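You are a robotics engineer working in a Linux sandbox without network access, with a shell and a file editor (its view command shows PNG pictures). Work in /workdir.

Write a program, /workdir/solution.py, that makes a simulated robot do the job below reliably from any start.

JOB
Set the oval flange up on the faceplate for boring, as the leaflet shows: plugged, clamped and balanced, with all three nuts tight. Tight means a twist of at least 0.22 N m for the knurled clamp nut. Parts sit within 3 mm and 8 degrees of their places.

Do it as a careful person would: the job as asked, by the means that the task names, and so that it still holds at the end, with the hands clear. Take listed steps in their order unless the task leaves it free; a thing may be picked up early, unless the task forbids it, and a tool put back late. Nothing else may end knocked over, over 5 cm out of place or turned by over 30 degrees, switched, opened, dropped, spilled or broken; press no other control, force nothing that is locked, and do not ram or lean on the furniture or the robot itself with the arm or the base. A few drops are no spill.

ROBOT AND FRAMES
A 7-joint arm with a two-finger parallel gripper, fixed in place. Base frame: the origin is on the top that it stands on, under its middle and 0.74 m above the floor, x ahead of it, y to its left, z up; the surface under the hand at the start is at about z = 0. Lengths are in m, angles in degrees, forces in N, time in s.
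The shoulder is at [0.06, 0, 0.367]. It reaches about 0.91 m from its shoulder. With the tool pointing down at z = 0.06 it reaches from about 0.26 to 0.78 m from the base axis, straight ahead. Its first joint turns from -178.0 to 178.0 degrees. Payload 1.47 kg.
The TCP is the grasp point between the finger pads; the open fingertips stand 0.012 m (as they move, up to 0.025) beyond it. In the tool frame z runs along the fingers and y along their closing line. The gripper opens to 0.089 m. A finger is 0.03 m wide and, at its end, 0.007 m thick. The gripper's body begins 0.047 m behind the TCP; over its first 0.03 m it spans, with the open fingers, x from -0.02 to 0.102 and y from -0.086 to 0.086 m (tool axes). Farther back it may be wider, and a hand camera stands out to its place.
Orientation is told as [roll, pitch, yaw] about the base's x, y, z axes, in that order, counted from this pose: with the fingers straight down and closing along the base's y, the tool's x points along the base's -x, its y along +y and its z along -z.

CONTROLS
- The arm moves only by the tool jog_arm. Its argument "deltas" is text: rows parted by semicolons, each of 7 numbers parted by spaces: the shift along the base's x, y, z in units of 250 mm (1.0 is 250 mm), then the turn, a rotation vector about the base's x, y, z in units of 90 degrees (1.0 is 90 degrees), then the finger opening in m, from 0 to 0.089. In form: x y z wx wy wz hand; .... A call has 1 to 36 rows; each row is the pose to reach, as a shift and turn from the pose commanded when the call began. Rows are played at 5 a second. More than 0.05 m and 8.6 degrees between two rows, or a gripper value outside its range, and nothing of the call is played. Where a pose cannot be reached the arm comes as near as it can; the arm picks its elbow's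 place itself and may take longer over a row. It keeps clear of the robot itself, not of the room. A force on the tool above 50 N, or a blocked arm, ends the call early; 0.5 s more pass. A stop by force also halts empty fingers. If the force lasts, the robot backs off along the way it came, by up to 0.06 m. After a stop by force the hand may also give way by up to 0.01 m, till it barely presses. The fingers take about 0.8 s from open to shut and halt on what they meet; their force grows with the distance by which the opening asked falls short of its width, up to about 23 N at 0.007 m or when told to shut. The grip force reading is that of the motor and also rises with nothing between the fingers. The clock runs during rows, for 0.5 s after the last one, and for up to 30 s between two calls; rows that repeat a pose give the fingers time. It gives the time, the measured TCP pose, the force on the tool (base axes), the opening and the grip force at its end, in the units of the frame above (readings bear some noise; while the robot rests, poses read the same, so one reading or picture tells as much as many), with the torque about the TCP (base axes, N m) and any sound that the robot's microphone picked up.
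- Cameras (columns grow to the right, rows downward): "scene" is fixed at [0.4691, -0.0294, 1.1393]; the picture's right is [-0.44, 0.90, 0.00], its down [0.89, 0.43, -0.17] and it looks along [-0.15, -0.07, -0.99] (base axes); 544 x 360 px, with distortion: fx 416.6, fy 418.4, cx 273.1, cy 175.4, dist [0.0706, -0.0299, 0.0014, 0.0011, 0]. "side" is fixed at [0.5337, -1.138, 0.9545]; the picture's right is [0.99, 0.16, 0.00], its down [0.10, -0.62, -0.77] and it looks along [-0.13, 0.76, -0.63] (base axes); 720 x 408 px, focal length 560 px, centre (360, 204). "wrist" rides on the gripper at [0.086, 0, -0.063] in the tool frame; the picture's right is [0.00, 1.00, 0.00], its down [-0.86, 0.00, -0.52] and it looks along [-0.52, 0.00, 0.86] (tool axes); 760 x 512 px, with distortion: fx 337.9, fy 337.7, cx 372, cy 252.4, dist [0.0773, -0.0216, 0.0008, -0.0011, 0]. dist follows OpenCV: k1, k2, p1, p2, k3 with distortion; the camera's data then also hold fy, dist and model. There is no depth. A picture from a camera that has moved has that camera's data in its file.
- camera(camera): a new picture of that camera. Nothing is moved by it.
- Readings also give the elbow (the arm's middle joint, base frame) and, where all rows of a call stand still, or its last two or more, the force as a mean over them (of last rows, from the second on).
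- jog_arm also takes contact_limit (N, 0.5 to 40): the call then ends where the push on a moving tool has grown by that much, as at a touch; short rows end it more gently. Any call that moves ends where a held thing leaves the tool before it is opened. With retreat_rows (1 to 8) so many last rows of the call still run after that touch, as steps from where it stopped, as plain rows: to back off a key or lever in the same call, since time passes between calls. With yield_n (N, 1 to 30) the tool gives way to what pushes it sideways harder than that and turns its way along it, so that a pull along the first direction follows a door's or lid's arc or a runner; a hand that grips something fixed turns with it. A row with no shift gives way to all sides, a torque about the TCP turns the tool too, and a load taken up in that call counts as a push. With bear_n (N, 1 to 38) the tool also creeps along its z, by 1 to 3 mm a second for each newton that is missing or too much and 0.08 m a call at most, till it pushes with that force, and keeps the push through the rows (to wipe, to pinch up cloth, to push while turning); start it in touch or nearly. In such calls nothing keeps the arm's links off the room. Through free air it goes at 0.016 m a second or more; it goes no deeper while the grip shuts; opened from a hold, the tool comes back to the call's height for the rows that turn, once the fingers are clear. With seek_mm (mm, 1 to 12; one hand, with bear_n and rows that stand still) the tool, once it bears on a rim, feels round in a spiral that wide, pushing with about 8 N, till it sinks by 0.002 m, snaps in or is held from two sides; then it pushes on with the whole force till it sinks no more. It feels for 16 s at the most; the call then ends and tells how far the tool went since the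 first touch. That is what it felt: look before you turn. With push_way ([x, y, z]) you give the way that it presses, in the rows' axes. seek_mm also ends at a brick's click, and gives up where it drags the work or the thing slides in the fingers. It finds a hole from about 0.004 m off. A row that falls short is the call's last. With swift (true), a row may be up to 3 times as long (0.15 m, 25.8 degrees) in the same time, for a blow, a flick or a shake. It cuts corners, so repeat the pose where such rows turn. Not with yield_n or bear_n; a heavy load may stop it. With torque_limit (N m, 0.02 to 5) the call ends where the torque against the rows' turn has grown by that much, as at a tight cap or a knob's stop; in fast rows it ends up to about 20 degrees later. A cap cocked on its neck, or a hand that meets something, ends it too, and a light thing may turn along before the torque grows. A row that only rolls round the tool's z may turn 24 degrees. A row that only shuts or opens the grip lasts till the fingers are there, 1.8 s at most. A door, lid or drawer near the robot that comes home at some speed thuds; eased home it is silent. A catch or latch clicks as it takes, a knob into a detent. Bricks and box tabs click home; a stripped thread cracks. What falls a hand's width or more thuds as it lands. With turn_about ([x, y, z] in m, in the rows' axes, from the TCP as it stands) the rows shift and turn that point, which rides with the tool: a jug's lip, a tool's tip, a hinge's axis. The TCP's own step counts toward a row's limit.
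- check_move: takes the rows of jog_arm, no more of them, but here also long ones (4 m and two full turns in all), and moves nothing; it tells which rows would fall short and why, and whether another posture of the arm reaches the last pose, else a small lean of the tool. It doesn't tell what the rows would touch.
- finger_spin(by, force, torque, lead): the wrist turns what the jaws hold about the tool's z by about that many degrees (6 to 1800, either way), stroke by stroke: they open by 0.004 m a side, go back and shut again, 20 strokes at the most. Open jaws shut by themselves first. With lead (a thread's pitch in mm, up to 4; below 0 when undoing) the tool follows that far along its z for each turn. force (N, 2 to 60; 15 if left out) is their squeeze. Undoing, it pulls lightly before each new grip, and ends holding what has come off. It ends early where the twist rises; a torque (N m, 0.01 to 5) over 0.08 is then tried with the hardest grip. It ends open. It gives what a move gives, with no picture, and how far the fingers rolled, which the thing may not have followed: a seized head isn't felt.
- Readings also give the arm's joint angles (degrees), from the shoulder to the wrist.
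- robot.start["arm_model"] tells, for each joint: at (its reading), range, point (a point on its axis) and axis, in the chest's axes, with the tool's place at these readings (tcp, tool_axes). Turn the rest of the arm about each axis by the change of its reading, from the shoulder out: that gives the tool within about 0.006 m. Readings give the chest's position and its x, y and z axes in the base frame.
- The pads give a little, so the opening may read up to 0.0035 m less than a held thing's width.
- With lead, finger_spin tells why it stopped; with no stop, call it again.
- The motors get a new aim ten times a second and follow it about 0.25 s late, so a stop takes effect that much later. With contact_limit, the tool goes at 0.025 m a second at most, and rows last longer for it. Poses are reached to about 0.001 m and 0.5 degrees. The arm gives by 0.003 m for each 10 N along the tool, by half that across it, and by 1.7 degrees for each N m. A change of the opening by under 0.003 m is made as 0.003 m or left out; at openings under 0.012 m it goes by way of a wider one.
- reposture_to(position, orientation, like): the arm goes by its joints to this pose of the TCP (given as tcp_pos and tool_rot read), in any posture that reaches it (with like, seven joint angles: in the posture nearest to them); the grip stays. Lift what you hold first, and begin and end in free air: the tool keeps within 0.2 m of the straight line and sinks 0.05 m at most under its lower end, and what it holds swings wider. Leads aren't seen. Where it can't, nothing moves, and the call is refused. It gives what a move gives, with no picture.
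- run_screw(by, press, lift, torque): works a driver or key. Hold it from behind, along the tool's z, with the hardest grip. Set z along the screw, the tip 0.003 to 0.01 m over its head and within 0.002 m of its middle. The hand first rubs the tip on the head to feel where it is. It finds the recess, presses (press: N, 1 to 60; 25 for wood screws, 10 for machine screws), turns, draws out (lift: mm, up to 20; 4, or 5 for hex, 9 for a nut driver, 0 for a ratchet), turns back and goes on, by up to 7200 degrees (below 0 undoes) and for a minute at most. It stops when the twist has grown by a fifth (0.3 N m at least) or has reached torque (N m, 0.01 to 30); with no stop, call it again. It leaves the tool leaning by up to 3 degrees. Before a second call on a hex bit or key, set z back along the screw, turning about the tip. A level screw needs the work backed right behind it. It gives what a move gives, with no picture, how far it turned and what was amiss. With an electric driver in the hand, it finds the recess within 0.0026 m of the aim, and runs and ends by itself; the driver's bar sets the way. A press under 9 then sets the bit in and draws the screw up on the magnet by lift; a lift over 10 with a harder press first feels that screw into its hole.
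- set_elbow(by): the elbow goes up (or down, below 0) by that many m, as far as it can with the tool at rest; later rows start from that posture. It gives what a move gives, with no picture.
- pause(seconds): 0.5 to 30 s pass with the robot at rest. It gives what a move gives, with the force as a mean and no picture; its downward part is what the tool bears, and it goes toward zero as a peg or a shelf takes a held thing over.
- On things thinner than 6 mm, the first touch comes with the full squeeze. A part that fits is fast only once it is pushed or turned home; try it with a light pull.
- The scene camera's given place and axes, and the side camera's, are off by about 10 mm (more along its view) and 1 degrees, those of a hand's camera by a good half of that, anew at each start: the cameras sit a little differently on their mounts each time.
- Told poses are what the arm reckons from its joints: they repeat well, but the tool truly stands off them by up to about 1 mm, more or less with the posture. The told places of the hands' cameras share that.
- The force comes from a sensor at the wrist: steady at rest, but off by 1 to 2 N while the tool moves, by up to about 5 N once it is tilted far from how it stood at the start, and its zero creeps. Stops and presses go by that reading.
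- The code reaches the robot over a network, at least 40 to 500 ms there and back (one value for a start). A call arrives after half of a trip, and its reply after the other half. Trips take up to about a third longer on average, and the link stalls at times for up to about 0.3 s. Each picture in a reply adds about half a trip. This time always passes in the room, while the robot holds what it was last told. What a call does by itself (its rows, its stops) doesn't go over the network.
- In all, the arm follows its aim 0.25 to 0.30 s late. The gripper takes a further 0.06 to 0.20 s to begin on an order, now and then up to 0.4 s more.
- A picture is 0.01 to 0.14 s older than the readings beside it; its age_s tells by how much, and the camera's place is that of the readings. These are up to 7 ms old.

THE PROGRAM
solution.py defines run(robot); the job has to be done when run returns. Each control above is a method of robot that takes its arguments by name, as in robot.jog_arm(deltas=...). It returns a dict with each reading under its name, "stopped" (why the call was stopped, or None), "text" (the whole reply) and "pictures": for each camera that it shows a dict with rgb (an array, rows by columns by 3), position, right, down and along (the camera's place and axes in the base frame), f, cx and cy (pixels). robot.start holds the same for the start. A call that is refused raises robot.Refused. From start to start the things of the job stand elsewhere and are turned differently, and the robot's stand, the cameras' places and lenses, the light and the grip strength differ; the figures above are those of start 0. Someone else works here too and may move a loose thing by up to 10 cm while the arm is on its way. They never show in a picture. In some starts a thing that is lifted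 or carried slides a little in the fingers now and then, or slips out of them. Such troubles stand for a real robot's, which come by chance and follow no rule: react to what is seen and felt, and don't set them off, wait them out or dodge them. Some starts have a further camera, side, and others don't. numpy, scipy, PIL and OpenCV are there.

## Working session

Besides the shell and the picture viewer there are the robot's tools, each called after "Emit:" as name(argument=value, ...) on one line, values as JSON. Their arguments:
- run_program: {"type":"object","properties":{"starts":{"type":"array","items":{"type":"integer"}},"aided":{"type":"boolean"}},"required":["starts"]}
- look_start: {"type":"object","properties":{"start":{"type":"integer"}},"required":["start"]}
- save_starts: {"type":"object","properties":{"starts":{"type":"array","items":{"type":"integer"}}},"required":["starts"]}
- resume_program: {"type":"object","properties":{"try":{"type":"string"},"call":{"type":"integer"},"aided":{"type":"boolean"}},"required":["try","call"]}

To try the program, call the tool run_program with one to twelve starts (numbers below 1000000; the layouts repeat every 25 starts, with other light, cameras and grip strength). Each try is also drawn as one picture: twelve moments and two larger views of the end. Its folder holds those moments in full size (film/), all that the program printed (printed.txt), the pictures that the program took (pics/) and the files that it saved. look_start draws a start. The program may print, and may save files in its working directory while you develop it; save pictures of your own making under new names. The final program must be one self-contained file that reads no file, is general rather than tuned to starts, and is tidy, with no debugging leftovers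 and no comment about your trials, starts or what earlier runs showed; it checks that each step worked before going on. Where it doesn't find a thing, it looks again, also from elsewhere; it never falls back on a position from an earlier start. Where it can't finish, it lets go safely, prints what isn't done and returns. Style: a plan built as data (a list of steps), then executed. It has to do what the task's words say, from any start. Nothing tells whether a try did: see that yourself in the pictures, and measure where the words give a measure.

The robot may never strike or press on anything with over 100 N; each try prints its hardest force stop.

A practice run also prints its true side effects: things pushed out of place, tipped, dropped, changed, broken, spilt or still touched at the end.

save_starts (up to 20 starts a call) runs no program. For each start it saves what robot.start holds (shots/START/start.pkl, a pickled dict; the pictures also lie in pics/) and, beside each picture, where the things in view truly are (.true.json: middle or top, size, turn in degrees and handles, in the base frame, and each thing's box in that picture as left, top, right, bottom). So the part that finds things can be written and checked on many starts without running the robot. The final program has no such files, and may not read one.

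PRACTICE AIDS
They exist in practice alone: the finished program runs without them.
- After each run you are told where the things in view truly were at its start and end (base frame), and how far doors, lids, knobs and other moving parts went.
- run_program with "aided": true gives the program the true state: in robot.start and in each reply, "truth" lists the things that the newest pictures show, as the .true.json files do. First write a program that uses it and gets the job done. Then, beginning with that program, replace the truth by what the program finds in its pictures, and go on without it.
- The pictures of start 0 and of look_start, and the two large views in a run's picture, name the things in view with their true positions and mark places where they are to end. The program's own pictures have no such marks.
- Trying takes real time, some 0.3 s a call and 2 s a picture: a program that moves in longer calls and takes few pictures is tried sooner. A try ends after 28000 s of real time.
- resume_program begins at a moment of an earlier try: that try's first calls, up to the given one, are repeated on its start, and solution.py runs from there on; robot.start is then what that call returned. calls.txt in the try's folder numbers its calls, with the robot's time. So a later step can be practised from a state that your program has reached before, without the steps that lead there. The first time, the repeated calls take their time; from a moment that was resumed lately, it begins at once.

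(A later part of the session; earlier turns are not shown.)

Emit:
run_program(starts=[75,76,78,79,80,81,82,83,85,53,57,59])

```text
start 75: the program did not end by itself; ended at 39 s after 22 calls; force stops 0; side effects: none; picture: runs/014_start75/film.png
truly, at the start (base frame, m): oval flange middle [0.416, 0.078, 0.014], turned -138.0 degrees; locating bush middle [0.159, 0.264, 0.011], turned -63.0 degrees; rest button middle [0.342, -0.206, 0.011], turned 26.0 degrees; red locating plug middle [0.27, -0.052, 0.021], turned -75.0 degrees; heel post middle [0.222, 0.242, 0.021], turned -21.0 degrees; blue strap clamp middle [0.289, 0.219, 0.005], turned 118.0 degrees; locating bush middle [0.336, 0.187, 0.011], turned 144.0 degrees; rest button middle [0.294, 0.144, 0.011], turned 160.0 degrees; red locating plug middle [0.254, -0.125, 0.021], turned 146.0 degrees; heel post middle [0.346, 0.274, 0.021], turned 38.0 degrees; blue strap clamp middle [0.256, 0.371, 0.005], turned 121.0 degrees; large balance weight middle [0.688, -0.21, 0.007], turned -70.0 degrees; small balance weight middle [0.545, -0.341, 0.007], turned 9.0 degrees; thick clamp washer middle [0.585, -0.246, 0.023], turned -46.0 degrees; thick clamp washer middle [0.619, -0.28, 0.023], turned -46.0 degrees; thick clamp washer middle [0.652, -0.315, 0.023], turned -46.0 degrees
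truly, at the end (base frame, m): oval flange middle [0.416, 0.078, 0.014], turned -138.0 degrees; locating bush middle [0.159, 0.264, 0.011], turned -63.0 degrees; rest button middle [0.342, -0.206, 0.011], turned 26.0 degrees; red locating plug middle [0.27, -0.052, 0.021], turned -75.0 degrees; heel post middle [0.222, 0.242, 0.021], turned -21.0 degrees; blue strap clamp middle [0.289, 0.219, 0.005], turned 118.0 degrees; locating bush middle [0.336, 0.187, 0.011], turned 144.0 degrees; rest button middle [0.294, 0.144, 0.011], turned 160.0 degrees; red locating plug middle [0.254, -0.125, 0.021], turned 146.0 degrees; heel post middle [0.346, 0.274, 0.021], turned 38.0 degrees; blue strap clamp middle [0.256, 0.371, 0.005], turned 121.0 degrees; large balance weight middle [0.688, -0.21, 0.007], turned -70.0 degrees; small balance weight middle [0.545, -0.341, 0.007], turned 9.0 degrees; thick clamp washer middle [0.585, -0.246, 0.023], turned -46.0 degrees; thick clamp washer middle [0.619, -0.28, 0.023], turned -46.0 degrees; thick clamp washer middle [0.652, -0.315, 0.023], turned -46.0 degrees

start 76: the program ran to its end; ended at 1214 s after 353 calls; force stops 0; side effects: none; picture: runs/014_start76/film.png
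truly, at the start (base frame, m): oval flange middle [0.417, -0.04, 0.014], turned 43.0 degrees; locating bush middle [0.482, 0.316, 0.011], turned 124.0 degrees; rest button middle [0.576, 0.034, 0.011], turned 25.0 degrees; red locating plug middle [0.517, 0.0, 0.021], turned 103.0 degrees; heel post middle [0.518, 0.055, 0.021], turned 36.0 degrees; blue strap clamp middle [0.395, 0.19, 0.005], turned -172.0 degrees; locating bush middle [0.266, -0.073, 0.011], turned 101.0 degrees; rest button middle [0.597, -0.213, 0.011], turned 118.0 degrees; red locating plug middle [0.353, -0.207, 0.021], turned -41.0 degrees; heel post middle [0.465, 0.181, 0.021], turned -152.0 degrees; blue strap clamp middle [0.277, 0.29, 0.005], turned -168.0 degrees; large balance weight middle [0.694, -0.155, 0.007], turned -54.0 degrees; small balance weight middle [0.476, -0.455, 0.007], turned -104.0 degrees; thick clamp washer middle [0.646, -0.295, 0.023], turned -35.0 degrees; thick clamp washer middle [0.685, -0.323, 0.023], turned -35.0 degrees; thick clamp washer middle [0.724, -0.351, 0.023], turned -35.0 degrees
truly, at the end (base frame, m): oval flange middle [0.541, -0.152, 0.07], turned 135.0 degrees; locating bush middle [0.513, -0.123, 0.045], turned 114.0 degrees; rest button middle [0.553, -0.14, 0.045], turned 55.0 degrees; red locating plug middle [0.513, -0.123, 0.067], turned 103.0 degrees; heel post middle [0.593, -0.099, 0.055], turned 55.0 degrees; blue strap clamp middle [0.577, -0.116, 0.073], turned -45.0 degrees; locating bush middle [0.569, -0.18, 0.045], turned 107.0 degrees; rest button middle [0.529, -0.164, 0.045], turned -157.0 degrees; red locating plug middle [0.569, -0.18, 0.067], turned -47.0 degrees; heel post middle [0.489, -0.204, 0.055],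 turned -172.0 degrees; blue strap clamp middle [0.506, -0.187, 0.073], turned 135.0 degrees; large balance weight middle [0.461, -0.073, 0.053], turned -59.0 degrees; small balance weight middle [0.462, -0.073, 0.067], turned -99.0 degrees; thick clamp washer middle [0.573, -0.121, 0.081], turned 38.0 degrees; thick clamp washer middle [0.51, -0.183, 0.081], turned 39.0 degrees; thick clamp washer middle [0.462, -0.072, 0.076], turned -42.0 degrees
The flange is set up, and all three nuts are tight.

start 78: the program did not end by itself; ended at 47 s after 22 calls; force stops 0; side effects: none; picture: runs/014_start78/film.png
truly, at the start (base frame, m): oval flange middle [0.457, 0.092, 0.014], turned 71.0 degrees; locating bush middle [0.392, -0.194, 0.011], turned -121.0 degrees; rest button middle [0.372, 0.174, 0.011], turned 147.0 degrees; red locating plug middle [0.37, -0.093, 0.021], turned -23.0 degrees; heel post middle [0.32, 0.258, 0.021], turned -36.0 degrees; blue strap clamp middle [0.499, 0.255, 0.005], turned -116.0 degrees; locating bush middle [0.413, 0.235, 0.011], turned 153.0 degrees; rest button middle [0.479, -0.331, 0.011], turned 15.0 degrees; red locating plug middle [0.264, 0.284, 0.021], turned 118.0 degrees; heel post middle [0.426, -0.003, 0.021], turned 129.0 degrees; blue strap clamp middle [0.34, 0.345, 0.005], turned 74.0 degrees; large balance weight middle [0.753, -0.242, 0.007], turned 42.0 degrees; small balance weight middle [0.821, -0.309, 0.007], turned 90.0 degrees; thick clamp washer middle [0.603, -0.282, 0.023], turned -71.0 degrees; thick clamp washer middle [0.618, -0.328, 0.023], turned -71.0 degrees; thick clamp washer middle [0.633, -0.373, 0.023], turned -71.0 degrees
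truly, at the end (base frame, m): oval flange middle [0.457, 0.092, 0.014], turned 71.0 degrees; locating bush middle [0.392, -0.194, 0.011], turned -121.0 degrees; rest button middle [0.372, 0.174, 0.011], turned 147.0 degrees; red locating plug middle [0.37, -0.093, 0.021], turned -23.0 degrees; heel post middle [0.32, 0.258, 0.021], turned -36.0 degrees; blue strap clamp middle [0.499, 0.255, 0.005], turned -116.0 degrees; locating bush middle [0.413, 0.235, 0.011], turned 153.0 degrees; rest button middle [0.479, -0.331, 0.011], turned 15.0 degrees; red locating plug middle [0.264, 0.284, 0.021], turned 118.0 degrees; heel post middle [0.426, -0.003, 0.021], turned 129.0 degrees; blue strap clamp middle [0.34, 0.345, 0.005], turned 74.0 degrees; large balance weight middle [0.753, -0.242, 0.007], turned 42.0 degrees; small balance weight middle [0.821, -0.309, 0.007], turned 90.0 degrees; thick clamp washer middle [0.603, -0.282, 0.023], turned -71.0 degrees; thick clamp washer middle [0.618, -0.328, 0.023], turned -71.0 degrees; thick clamp washer middle [0.633, -0.373, 0.023], turned -71.0 degrees

start 79: the program ran to its end; ended at 1186 s after 363 calls; force stops 0; side effects: none; picture: runs/014_start79/film.png
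truly, at the start (base frame, m): oval flange middle [0.482, 0.021, 0.014], turned 142.0 degrees; locating bush middle [0.385, 0.35, 0.011], turned 112.0 degrees; rest button middle [0.373, 0.281, 0.011], turned -100.0 degrees; red locating plug middle [0.339, 0.124, 0.021], turned -137.0 degrees; heel post middle [0.276, -0.002, 0.021], turned 19.0 degrees; blue strap clamp middle [0.016, 0.288, 0.005], turned -158.0 degrees; locating bush middle [0.312, 0.198, 0.011], turned 10.0 degrees; rest button middle [0.432, -0.274, 0.011], turned -4.0 degrees; red locating plug middle [0.422, 0.126, 0.021], turned 80.0 degrees; heel post middle [0.357, 0.231, 0.021], turned -135.0 degrees; blue strap clamp middle [0.373, 0.075, 0.005], turned 58.0 degrees; large balance weight middle [0.687, -0.184, 0.007], turned 67.0 degrees; small balance weight middle [0.387, -0.435, 0.007], turned 172.0 degrees; thick clamp washer middle [0.535, -0.22, 0.023], turned -18.0 degrees; thick clamp washer middle [0.58, -0.235, 0.023], turned -18.0 degrees; thick clamp washer middle [0.626, -0.25, 0.023], turned -18.0 degrees
truly, at the end (base frame, m): oval flange middle [0.435, -0.116, 0.07], turned 135.0 degrees; locating bush middle [0.463, -0.145, 0.045], turned 108.0 degrees; rest button middle [0.423, -0.128, 0.045], turned -170.0 degrees; red locating plug middle [0.407, -0.088, 0.067], turned 173.0 degrees; heel post middle [0.383, -0.169, 0.055], turned 64.0 degrees; blue strap clamp middle [0.399, -0.152, 0.073], turned 135.0 degrees; locating bush middle [0.406, -0.088, 0.045], turned 0.0 degrees; rest button middle [0.447, -0.105, 0.045], turned 65.0 degrees; red locating plug middle [0.463, -0.145, 0.067], turned 50.0 degrees; heel post middle [0.487, -0.064, 0.055], turned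 -141.0 degrees; blue strap clamp middle [0.471, -0.081, 0.073], turned -45.0 degrees; large balance weight middle [0.356, -0.037, 0.053], turned 72.0 degrees; small balance weight middle [0.356, -0.038, 0.067], turned 177.0 degrees; thick clamp washer middle [0.356, -0.037, 0.076], turned -13.0 degrees; thick clamp washer middle [0.466, -0.086, 0.081], turned 54.0 degrees; thick clamp washer middle [0.404, -0.147, 0.081], turned 47.0 degrees
second heel post: the heel post does not sit right
The flange is set up, and all three nuts are tight.

start 80: the program ran to its end; ended at 2291 s after 1326 calls; force stops 1, the hardest at 50 N; side effects: none; picture: runs/014_start80/film.png
truly, at the start (base frame, m): oval flange middle [0.32, -0.119, 0.014], turned -101.0 degrees; locating bush middle [0.099, -0.172, 0.011], turned 25.0 degrees; rest button middle [0.096, -0.309, 0.011], turned 96.0 degrees; red locating plug middle [0.531, 0.007, 0.021], turned 37.0 degrees; heel post middle [0.243, -0.142, 0.021], turned -12.0 degrees; blue strap clamp middle [0.377, 0.034, 0.005], turned -81.0 degrees; locating bush middle [0.513, 0.059, 0.011], turned -70.0 degrees; rest button middle [0.498, -0.036, 0.011], turned 175.0 degrees; red locating plug middle [0.338, -0.221, 0.021], turned 152.0 degrees; heel post middle [0.075, -0.355, 0.021], turned -155.0 degrees; blue strap clamp middle [0.381, 0.177, 0.005], turned -147.0 degrees; large balance weight middle [0.254, -0.681, 0.007], turned 71.0 degrees; small balance weight middle [0.339, -0.406, 0.007], turned -160.0 degrees; thick clamp washer middle [0.164, -0.509, 0.023], turned -83.0 degrees; thick clamp washer middle [0.17, -0.557, 0.023], turned -83.0 degrees; thick clamp washer middle [0.176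, -0.604, 0.023], turned -83.0 degrees
truly, at the end (base frame, m): oval flange middle [0.225, -0.341, 0.07], turned -90.0 degrees; locating bush middle [0.225, -0.38, 0.045], turned 30.0 degrees; rest button middle [0.242, -0.34, 0.045], turned 100.0 degrees; red locating plug middle [0.225, -0.382, 0.068], turned -57.0 degrees; heel post middle [0.151, -0.34, 0.055], turned -72.0 degrees; blue strap clamp middle [0.277, -0.34, 0.073], turned -90.0 degrees; locating bush middle [0.225, -0.3, 0.045], turned -80.0 degrees; red locating plug middle [0.225, -0.301, 0.067], turned 67.0 degrees; heel post middle [0.299, -0.34, 0.055], turned -79.0 degrees; blue strap clamp middle [0.175, -0.34, 0.073], turned 90.0 degrees; large balance weight middle [0.225, -0.229, 0.053], turned 6.0 degrees; small balance weight middle [0.226, -0.228, 0.067], turned -160.0 degrees; thick clamp washer middle [0.269, -0.34, 0.083], turned -7.0 degrees; thick clamp washer middle [0.181, -0.34, 0.081], turned -4.0 degrees; thick clamp washer middle [0.29, -0.348, 0.081], turned 151.0 degrees; knurled clamp nut middle [0.494, -0.605, 0.009], turned -146.0 degrees
first clamp washer: the clamp washer does not sit right
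weight washer: no clamp washer can be reached
weight washer: no clamp washer can be reached
weight washer: no clamp washer can be reached
weight washer: no clamp washer can be reached
weight washer: no clamp washer can be reached
weight washer: no clamp washer can be reached
weight washer: no clamp washer can be reached
weight washer: no clamp washer can be reached
weight washer: no clamp washer can be reached
weight washer: no clamp washer can be reached
weight washer: no clamp washer can be reached
weight washer: no clamp washer can be reached
Stopped: the weight washer cannot be fitted
Not done: weight washer, first clamp nut, second clamp nut, weight nut

start 81: the program did not end by itself; ended at 39 s after 22 calls; force stops 0; side effects: none; picture: runs/014_start81/film.png
truly, at the start (base frame, m): oval flange middle [0.381, 0.142, 0.014], turned -45.0 degrees; locating bush middle [0.177, -0.139, 0.011], turned -107.0 degrees; rest button middle [0.336, 0.034, 0.011], turned 165.0 degrees; red locating plug middle [0.296, 0.23, 0.021], turned 72.0 degrees; heel post middle [0.288, 0.006, 0.021], turned 30.0 degrees; blue strap clamp middle [0.265, 0.292, 0.005], turned -116.0 degrees; locating bush middle [0.254, -0.07, 0.011], turned 29.0 degrees; rest button middle [0.238, 0.194, 0.011], turned -129.0 degrees; red locating plug middle [0.272, 0.134, 0.021], turned -146.0 degrees; heel post middle [0.525, -0.132, 0.021], turned -125.0 degrees; blue strap clamp middle [0.405, 0.281, 0.005], turned 78.0 degrees; large balance weight middle [0.798, -0.132, 0.007], turned -82.0 degrees; small balance weight middle [0.68, -0.217, 0.007], turned 138.0 degrees; thick clamp washer middle [0.57, -0.224, 0.023], turned -44.0 degrees; thick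 clamp washer middle [0.605, -0.257, 0.023], turned -44.0 degrees; thick clamp washer middle [0.639, -0.291, 0.023], turned -44.0 degrees
truly, at the end (base frame, m): oval flange middle [0.381, 0.142, 0.014], turned -45.0 degrees; locating bush middle [0.177, -0.139, 0.011], turned -107.0 degrees; rest button middle [0.336, 0.034, 0.011], turned 165.0 degrees; red locating plug middle [0.296, 0.23, 0.021], turned 72.0 degrees; heel post middle [0.288, 0.006, 0.021], turned 30.0 degrees; blue strap clamp middle [0.265, 0.292, 0.005], turned -116.0 degrees; locating bush middle [0.254, -0.07, 0.011], turned 29.0 degrees; rest button middle [0.238, 0.194, 0.011], turned -129.0 degrees; red locating plug middle [0.272, 0.134, 0.021], turned -146.0 degrees; heel post middle [0.525, -0.132, 0.021], turned -125.0 degrees; blue strap clamp middle [0.405, 0.281, 0.005], turned 78.0 degrees; large balance weight middle [0.798, -0.132, 0.007], turned -82.0 degrees; small balance weight middle [0.68, -0.217, 0.007], turned 138.0 degrees; thick clamp washer middle [0.57, -0.224, 0.023], turned -44.0 degrees; thick clamp washer middle [0.605, -0.257, 0.023], turned -44.0 degrees; thick clamp washer middle [0.639, -0.291, 0.023], turned -44.0 degrees

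start 82: the program ran to its end; ended at 1174 s after 329 calls; force stops 0; side effects: none; picture: runs/014_start82/film.png
truly, at the start (base frame, m): oval flange middle [0.441, 0.113, 0.014], turned -47.0 degrees; locating bush middle [0.338, -0.062, 0.011], turned -66.0 degrees; rest button middle [0.347, -0.114, 0.011], turned -51.0 degrees; red locating plug middle [0.43, 0.273, 0.021], turned 101.0 degrees; heel post middle [0.358, 0.219, 0.021], turned -160.0 degrees; blue strap clamp middle [0.303, 0.257, 0.005], turned -120.0 degrees; locating bush middle [0.428, 0.043, 0.011], turned 148.0 degrees; rest button middle [0.564, 0.015, 0.011], turned 44.0 degrees; red locating plug middle [0.352, 0.146, 0.021], turned 32.0 degrees; heel post middle [0.34, 0.308, 0.01], turned 150.0 degrees; blue strap clamp middle [0.412, 0.368, 0.005], turned 107.0 degrees; large balance weight middle [0.445, -0.286, 0.007], turned 153.0 degrees; small balance weight middle [0.674, -0.404, 0.007], turned 49.0 degrees; thick clamp washer middle [0.701, -0.167, 0.023], turned -79.0 degrees; thick clamp washer middle [0.71, -0.214, 0.023], turned -79.0 degrees; thick clamp washer middle [0.72, -0.261, 0.023], turned -79.0 degrees
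truly, at the end (base frame, m): oval flange middle [0.506, -0.116, 0.07], turned -45.0 degrees; locating bush middle [0.478, -0.088, 0.045], turned -72.0 degrees; rest button middle [0.494, -0.129, 0.045], turned -22.0 degrees; red locating plug middle [0.534, -0.145, 0.067], turned 31.0 degrees; heel post middle [0.558, -0.064, 0.055], turned -154.0 degrees; blue strap clamp middle [0.542, -0.081, 0.073], turned -45.0 degrees; locating bush middle [0.534, -0.145, 0.045], turned 143.0 degrees; rest button middle [0.518, -0.105, 0.045], turned 43.0 degrees; red locating plug middle [0.478, -0.088, 0.067], turned -29.0 degrees; heel post middle [0.453, -0.169, 0.055], turned 175.0 degrees; blue strap clamp middle [0.47, -0.152, 0.073], turned 135.0 degrees; large balance weight middle [0.427, -0.037, 0.053], turned 148.0 degrees; small balance weight middle [0.426, -0.037, 0.067], turned 49.0 degrees; thick clamp washer middle [0.475, -0.147, 0.081], turned -24.0 degrees; thick clamp washer middle [0.426, -0.038, 0.076], turned -74.0 degrees; thick clamp washer middle [0.537, -0.086, 0.081], turned -14.0 degrees
second heel post: the arm stopped on its way
The flange is set up, and all three nuts are tight.

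start 83: the program ran to its end; ended at 1022 s after 304 calls; force stops 0; side effects: none; picture: runs/014_start83/film.png
truly, at the start (base frame, m): oval flange middle [0.263, 0.394, 0.014], turned 19.0 degrees; locating bush middle [0.139, 0.444, 0.011], turned -118.0 degrees; rest button middle [0.165, 0.385, 0.011], turned -29.0 degrees; red locating plug middle [-0.041, 0.446, 0.021], turned 178.0 degrees; heel post middle [0.335, 0.158, 0.021], turned 68.0 degrees; blue strap clamp middle [0.041, 0.406, 0.005], turned 19.0 degrees; locating bush middle [0.105, 0.35, 0.011], turned -174.0 degrees; rest button middle [0.282, 0.146, 0.011], turned -13.0 degrees; red locating plug middle [0.116, 0.5, 0.021], turned 32.0 degrees; heel post middle [0.388, 0.396, 0.021], turned 86.0 degrees; blue strap clamp middle [-0.128, 0.273, 0.005], turned 44.0 degrees; large balance weight middle [0.532, 0.115, 0.007], turned 67.0 degrees; small balance weight middle [0.62, 0.114, 0.007], turned 113.0 degrees; thick clamp washer middle [0.507, 0.361, 0.023], turned -5.0 degrees; thick clamp washer middle [0.555, 0.357, 0.023], turned -5.0 degrees; thick clamp washer middle [0.602, 0.352, 0.023], turned -5.0 degrees
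truly, at the end (base frame, m): oval flange middle [0.44, 0.275, 0.07], turned 0.0 degrees; locating bush middle [0.4, 0.275, 0.045], turned -123.0 degrees; rest button middle [0.44, 0.292, 0.045], turned -25.0 degrees; red locating plug middle [0.4, 0.275, 0.067], turned 94.0 degrees; heel post middle [0.44, 0.201, 0.055], turned 93.0 degrees; blue strap clamp middle [0.441, 0.327, 0.073], turned -1.0 degrees; locating bush middle [0.48, 0.275, 0.045], turned -179.0 degrees; rest button middle [0.44, 0.258, 0.045], turned 32.0 degrees; red locating plug middle [0.48, 0.275, 0.067], turned -34.0 degrees; heel post middle [0.44, 0.349, 0.055], turned 86.0 degrees; blue strap clamp middle [0.44, 0.224, 0.073], turned 180.0 degrees; large balance weight middle [0.328, 0.275, 0.053], turned 72.0 degrees; small balance weight middle [0.329, 0.275, 0.067], turned 117.0 degrees; thick clamp washer middle [0.441, 0.319, 0.081], turned 45.0 degrees; thick clamp washer middle [0.44, 0.231, 0.081], turned 44.0 degrees; thick clamp washer middle [0.328, 0.275, 0.076], turned -4.0 degrees
The flange is set up, and all three nuts are tight.

start 85: the program ran to its end; ended at 680 s after 320 calls; force stops 0; side effects: none; picture: runs/014_start85/film.png
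truly, at the start (base frame, m): oval flange middle [0.29, 0.398, 0.014], turned 161.0 degrees; locating bush middle [0.04, 0.58, 0.011], turned -159.0 degrees; rest button middle [0.395, 0.416, 0.011], turned 22.0 degrees; red locating plug middle [-0.019, 0.492, 0.021], turned -59.0 degrees; heel post middle [0.463, 0.4, 0.021], turned -90.0 degrees; blue strap clamp middle [0.098, 0.514, 0.005], turned 109.0 degrees; locating bush middle [0.003, 0.306, 0.011], turned -174.0 degrees; rest button middle [0.329, 0.159, 0.011], turned 168.0 degrees; red locating plug middle [0.076, 0.419, 0.021], turned 106.0 degrees; heel post middle [0.18, 0.373, 0.021], turned -162.0 degrees; blue strap clamp middle [-0.031, 0.386, 0.005], turned 56.0 degrees; large balance weight middle [0.562, 0.403, 0.007], turned -10.0 degrees; small balance weight middle [0.691, 0.158, 0.007], turned 159.0 degrees; thick clamp washer middle [0.629, 0.283, 0.023], turned 14.0 degrees; thick clamp washer middle [0.675, 0.295, 0.023], turned 14.0 degrees; thick clamp washer middle [0.722, 0.307, 0.023], turned 14.0 degrees
truly, at the end (base frame, m): oval flange middle [0.29, 0.398, 0.014], turned 161.0 degrees; locating bush middle [-0.152, 0.376, 0.013], turned 29.0 degrees; rest button middle [0.395, 0.416, 0.011], turned 22.0 degrees; red locating plug middle [-0.019, 0.492, 0.021], turned -59.0 degrees; heel post middle [0.463, 0.4, 0.021], turned -90.0 degrees; blue strap clamp middle [0.098, 0.514, 0.005], turned 109.0 degrees; locating bush middle [0.45, 0.275, 0.045], turned 176.0 degrees; rest button middle [0.329, 0.159, 0.011], turned 168.0 degrees; red locating plug middle [0.076, 0.419, 0.021], turned 106.0 degrees; heel post middle [0.18, 0.373, 0.021], turned -162.0 degrees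; blue strap clamp middle [-0.031, 0.386, 0.005], turned 56.0 degrees; large balance weight middle [0.562, 0.403, 0.007], turned -10.0 degrees; small balance weight middle [0.691, 0.158, 0.007], turned 159.0 degrees; thick clamp washer middle [0.629, 0.283, 0.023], turned 14.0 degrees; thick clamp washer middle [0.675, 0.295, 0.023], turned 14.0 degrees; thick clamp washer middle [0.722, 0.307, 0.023], turned 14.0 degrees
centre bush: the locating bush has left the fingers
centre bush: the locating bush does not lie as it seemed to
outer bush: the locating bush has left the fingers
Stopped: the outer bush cannot be fitted
Not done: outer bush, first rest button, second rest button, flange, centre plug, outer plug, first heel post, second heel post, first strap, second strap, large weight, small weight, first clamp washer, second clamp washer, weight washer, first clamp nut, second clamp nut, weight nut

start 53: the program ran to its end; ended at 621 s after 259 calls; force stops 0; side effects: fp button0 on the floor; picture: runs/014_start53/film.png
truly, at the start (base frame, m): oval flange middle [0.457, 0.092, 0.014], turned 71.0 degrees; locating bush middle [0.392, -0.194, 0.011], turned -121.0 degrees; rest button middle [0.372, 0.174, 0.011], turned 147.0 degrees; red locating plug middle [0.37, -0.093, 0.021], turned -23.0 degrees; heel post middle [0.32, 0.258, 0.021], turned -36.0 degrees; blue strap clamp middle [0.499, 0.255, 0.005], turned -116.0 degrees; locating bush middle [0.413, 0.235, 0.011], turned 153.0 degrees; rest button middle [0.479, -0.331, 0.011], turned 15.0 degrees; red locating plug middle [0.264, 0.284, 0.021], turned 118.0 degrees; heel post middle [0.426, -0.003, 0.021], turned 129.0 degrees; blue strap clamp middle [0.34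, 0.345, 0.005], turned 74.0 degrees; large balance weight middle [0.753, -0.242, 0.007], turned 42.0 degrees; small balance weight middle [0.821, -0.309, 0.007], turned 90.0 degrees; thick clamp washer middle [0.603, -0.282, 0.023], turned -71.0 degrees; thick clamp washer middle [0.618, -0.328, 0.023], turned -71.0 degrees; thick clamp washer middle [0.633, -0.373, 0.023], turned -71.0 degrees
truly, at the end (base frame, m): oval flange middle [0.457, 0.092, 0.014], turned 71.0 degrees; locating bush middle [0.513, -0.123, 0.045], turned -116.0 degrees; rest button middle [-0.053, -0.449, -0.731], turned -30.0 degrees; red locating plug middle [0.37, -0.093, 0.021], turned -23.0 degrees; heel post middle [0.32, 0.258, 0.021], turned -36.0 degrees; blue strap clamp middle [0.499, 0.255, 0.005], turned -116.0 degrees; locating bush middle [0.57, -0.18, 0.045], turned 153.0 degrees; rest button middle [0.553, -0.139, 0.045], turned 85.0 degrees; red locating plug middle [0.264, 0.284, 0.021], turned 118.0 degrees; heel post middle [0.426, -0.003, 0.021], turned 129.0 degrees; blue strap clamp middle [0.34, 0.345, 0.005], turned 74.0 degrees; large balance weight middle [0.753, -0.242, 0.007], turned 42.0 degrees; small balance weight middle [0.821, -0.309, 0.007], turned 90.0 degrees; thick clamp washer middle [0.603, -0.282, 0.023], turned -71.0 degrees; thick clamp washer middle [0.618, -0.328, 0.023], turned -71.0 degrees; thick clamp washer middle [0.633, -0.373, 0.023], turned -71.0 degrees
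first rest button: the rest button is not where it was
second rest button: the arm stopped on its way
second rest button: the rest button has left the fingers
second rest button: the part cannot be put down
second rest button: the part cannot be put down
second rest button: the part cannot be put down
second rest button: the part cannot be put down
second rest button: the part cannot be put down
Stopped: the second rest button cannot be fitted
Not done: second rest button, flange, centre plug, outer plug, first heel post, second heel post, first strap, second strap, large weight, small weight, first clamp washer, second clamp washer, weight washer, first clamp nut, second clamp nut, weight nut

start 57: the program did not end by itself; ended at 47 s after 22 calls; force stops 0; side effects: none; picture: runs/014_start57/film.png
truly, at the start (base frame, m): oval flange middle [0.441, 0.113, 0.014], turned -47.0 degrees; locating bush middle [0.338, -0.061, 0.011], turned -66.0 degrees; rest button middle [0.347, -0.113, 0.011], turned -51.0 degrees; red locating plug middle [0.43, 0.273, 0.021], turned 101.0 degrees; heel post middle [0.358, 0.219, 0.021], turned -160.0 degrees; blue strap clamp middle [0.303, 0.257, 0.005], turned -120.0 degrees; locating bush middle [0.428, 0.044, 0.011], turned 148.0 degrees; rest button middle [0.564, 0.015, 0.011], turned 44.0 degrees; red locating plug middle [0.352, 0.146, 0.021], turned 32.0 degrees; heel post middle [0.34, 0.308, 0.01], turned 150.0 degrees; blue strap clamp middle [0.412, 0.368, 0.005], turned 107.0 degrees; large balance weight middle [0.445, -0.286, 0.007], turned 153.0 degrees; small balance weight middle [0.674, -0.404, 0.007], turned 49.0 degrees; thick clamp washer middle [0.701, -0.167, 0.023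], turned -79.0 degrees; thick clamp washer middle [0.71, -0.214, 0.023], turned -79.0 degrees; thick clamp washer middle [0.72, -0.261, 0.023], turned -79.0 degrees
truly, at the end (base frame, m): oval flange middle [0.441, 0.113, 0.014], turned -47.0 degrees; locating bush middle [0.338, -0.061, 0.011], turned -66.0 degrees; rest button middle [0.347, -0.113, 0.011], turned -51.0 degrees; red locating plug middle [0.43, 0.273, 0.021], turned 101.0 degrees; heel post middle [0.358, 0.219, 0.021], turned -160.0 degrees; blue strap clamp middle [0.303, 0.257, 0.005], turned -120.0 degrees; locating bush middle [0.428, 0.044, 0.011], turned 148.0 degrees; rest button middle [0.564, 0.015, 0.011], turned 44.0 degrees; red locating plug middle [0.352, 0.146, 0.021], turned 32.0 degrees; heel post middle [0.34, 0.308, 0.01], turned 150.0 degrees; blue strap clamp middle [0.412, 0.368, 0.005], turned 107.0 degrees; large balance weight middle [0.445, -0.286, 0.007], turned 153.0 degrees; small balance weight middle [0.674, -0.404, 0.007], turned 49.0 degrees; thick clamp washer middle [0.701, -0.167, 0.023], turned -79.0 degrees; thick clamp washer middle [0.71, -0.214, 0.023], turned -79.0 degrees; thick clamp washer middle [0.72, -0.261, 0.023], turned -79.0 degrees

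start 59: the program ran to its end; ended at 1260 s after 319 calls; force stops 0; side effects: none; picture: runs/014_start59/film.png
truly, at the start (base frame, m): oval flange middle [0.396, 0.08, 0.014], turned -52.0 degrees; locating bush middle [0.512, 0.046, 0.011], turned -46.0 degrees; rest button middle [0.384, -0.079, 0.011], turned 5.0 degrees; red locating plug middle [0.208, 0.131, 0.021], turned 36.0 degrees; heel post middle [0.532, -0.009, 0.021], turned -2.0 degrees; blue strap clamp middle [0.347, 0.161, 0.005], turned -43.0 degrees; locating bush middle [0.34, 0.236, 0.011], turned -175.0 degrees; rest button middle [0.372, -0.222, 0.011], turned 6.0 degrees; red locating plug middle [0.299, 0.118, 0.021], turned 147.0 degrees; heel post middle [0.585, -0.037, 0.021], turned 76.0 degrees; blue strap clamp middle [0.479, 0.162, 0.005], turned 93.0 degrees; large balance weight middle [0.616, -0.137, 0.007], turned 39.0 degrees; small balance weight middle [0.772, -0.37, 0.007], turned 156.0 degrees; thick clamp washer middle [0.535, -0.312, 0.023], turned -22.0 degrees; thick clamp washer middle [0.579, -0.33, 0.023], turned -22.0 degrees; thick clamp washer middle [0.624, -0.347, 0.023], turned -22.0 degrees
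truly, at the end (base frame, m): oval flange middle [0.506, -0.187, 0.07], turned -44.0 degrees; locating bush middle [0.477, -0.159, 0.045], turned -51.0 degrees; red locating plug middle [0.477, -0.159, 0.067], turned 42.0 degrees; heel post middle [0.558, -0.135, 0.055], turned 28.0 degrees; blue strap clamp middle [0.542, -0.151, 0.073], turned -45.0 degrees; locating bush middle [0.534, -0.215, 0.045], turned 175.0 degrees; rest button middle [0.518, -0.175, 0.045], turned 21.0 degrees; red locating plug middle [0.534, -0.215, 0.067], turned 87.0 degrees; heel post middle [0.453, -0.24, 0.055], turned 107.0 degrees; blue strap clamp middle [0.47, -0.223, 0.073], turned 134.0 degrees; large balance weight middle [0.427, -0.108, 0.053], turned 34.0 degrees; small balance weight middle [0.427, -0.108, 0.067], turned 112.0 degrees; thick clamp washer middle [0.537, -0.156, 0.081], turned 53.0 degrees; thick clamp washer middle [0.474, -0.218, 0.081], turned 50.0 degrees; thick clamp washer middle [0.426, -0.108, 0.076], turned -23.0 degrees; knurled clamp nut middle [0.537, -0.156, 0.092], turned -105.0 degrees
small weight: the small balance weight does not sit right
The flange is set up, and all three nuts are tight.
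```

```bash
cd /workdir; ls runs | tail -30; wc -l dev/src/*.py; free -m
```

```text
007_start33
007_start34
007_start35
007_start36
008_start0
009_start0
010_start25
010_start26
010_start27
010_start28
011_start0
012_start50
012_start52
012_start53
012_start57
012_start59
012_start61
013_start50
014_start53
014_start57
014_start59
014_start75
014_start76
014_start78
014_start79
014_start80
014_start81
014_start82
014_start83
014_start85
  281 dev/src/a_shapes.py
  333 dev/src/b_view.py
  150 dev/src/b_xsearch.py
  124 dev/src/c_hand.py
  274 dev/src/c_room.py
  118 dev/src/d_arm.py
  120 dev/src/e_job.py
  394 dev/src/f_job.py
 1794 total
               total        used        free      shared  buff/cache   available
Mem:            3984         331        3604          13         269        3653
Swap:              0           0           0
```

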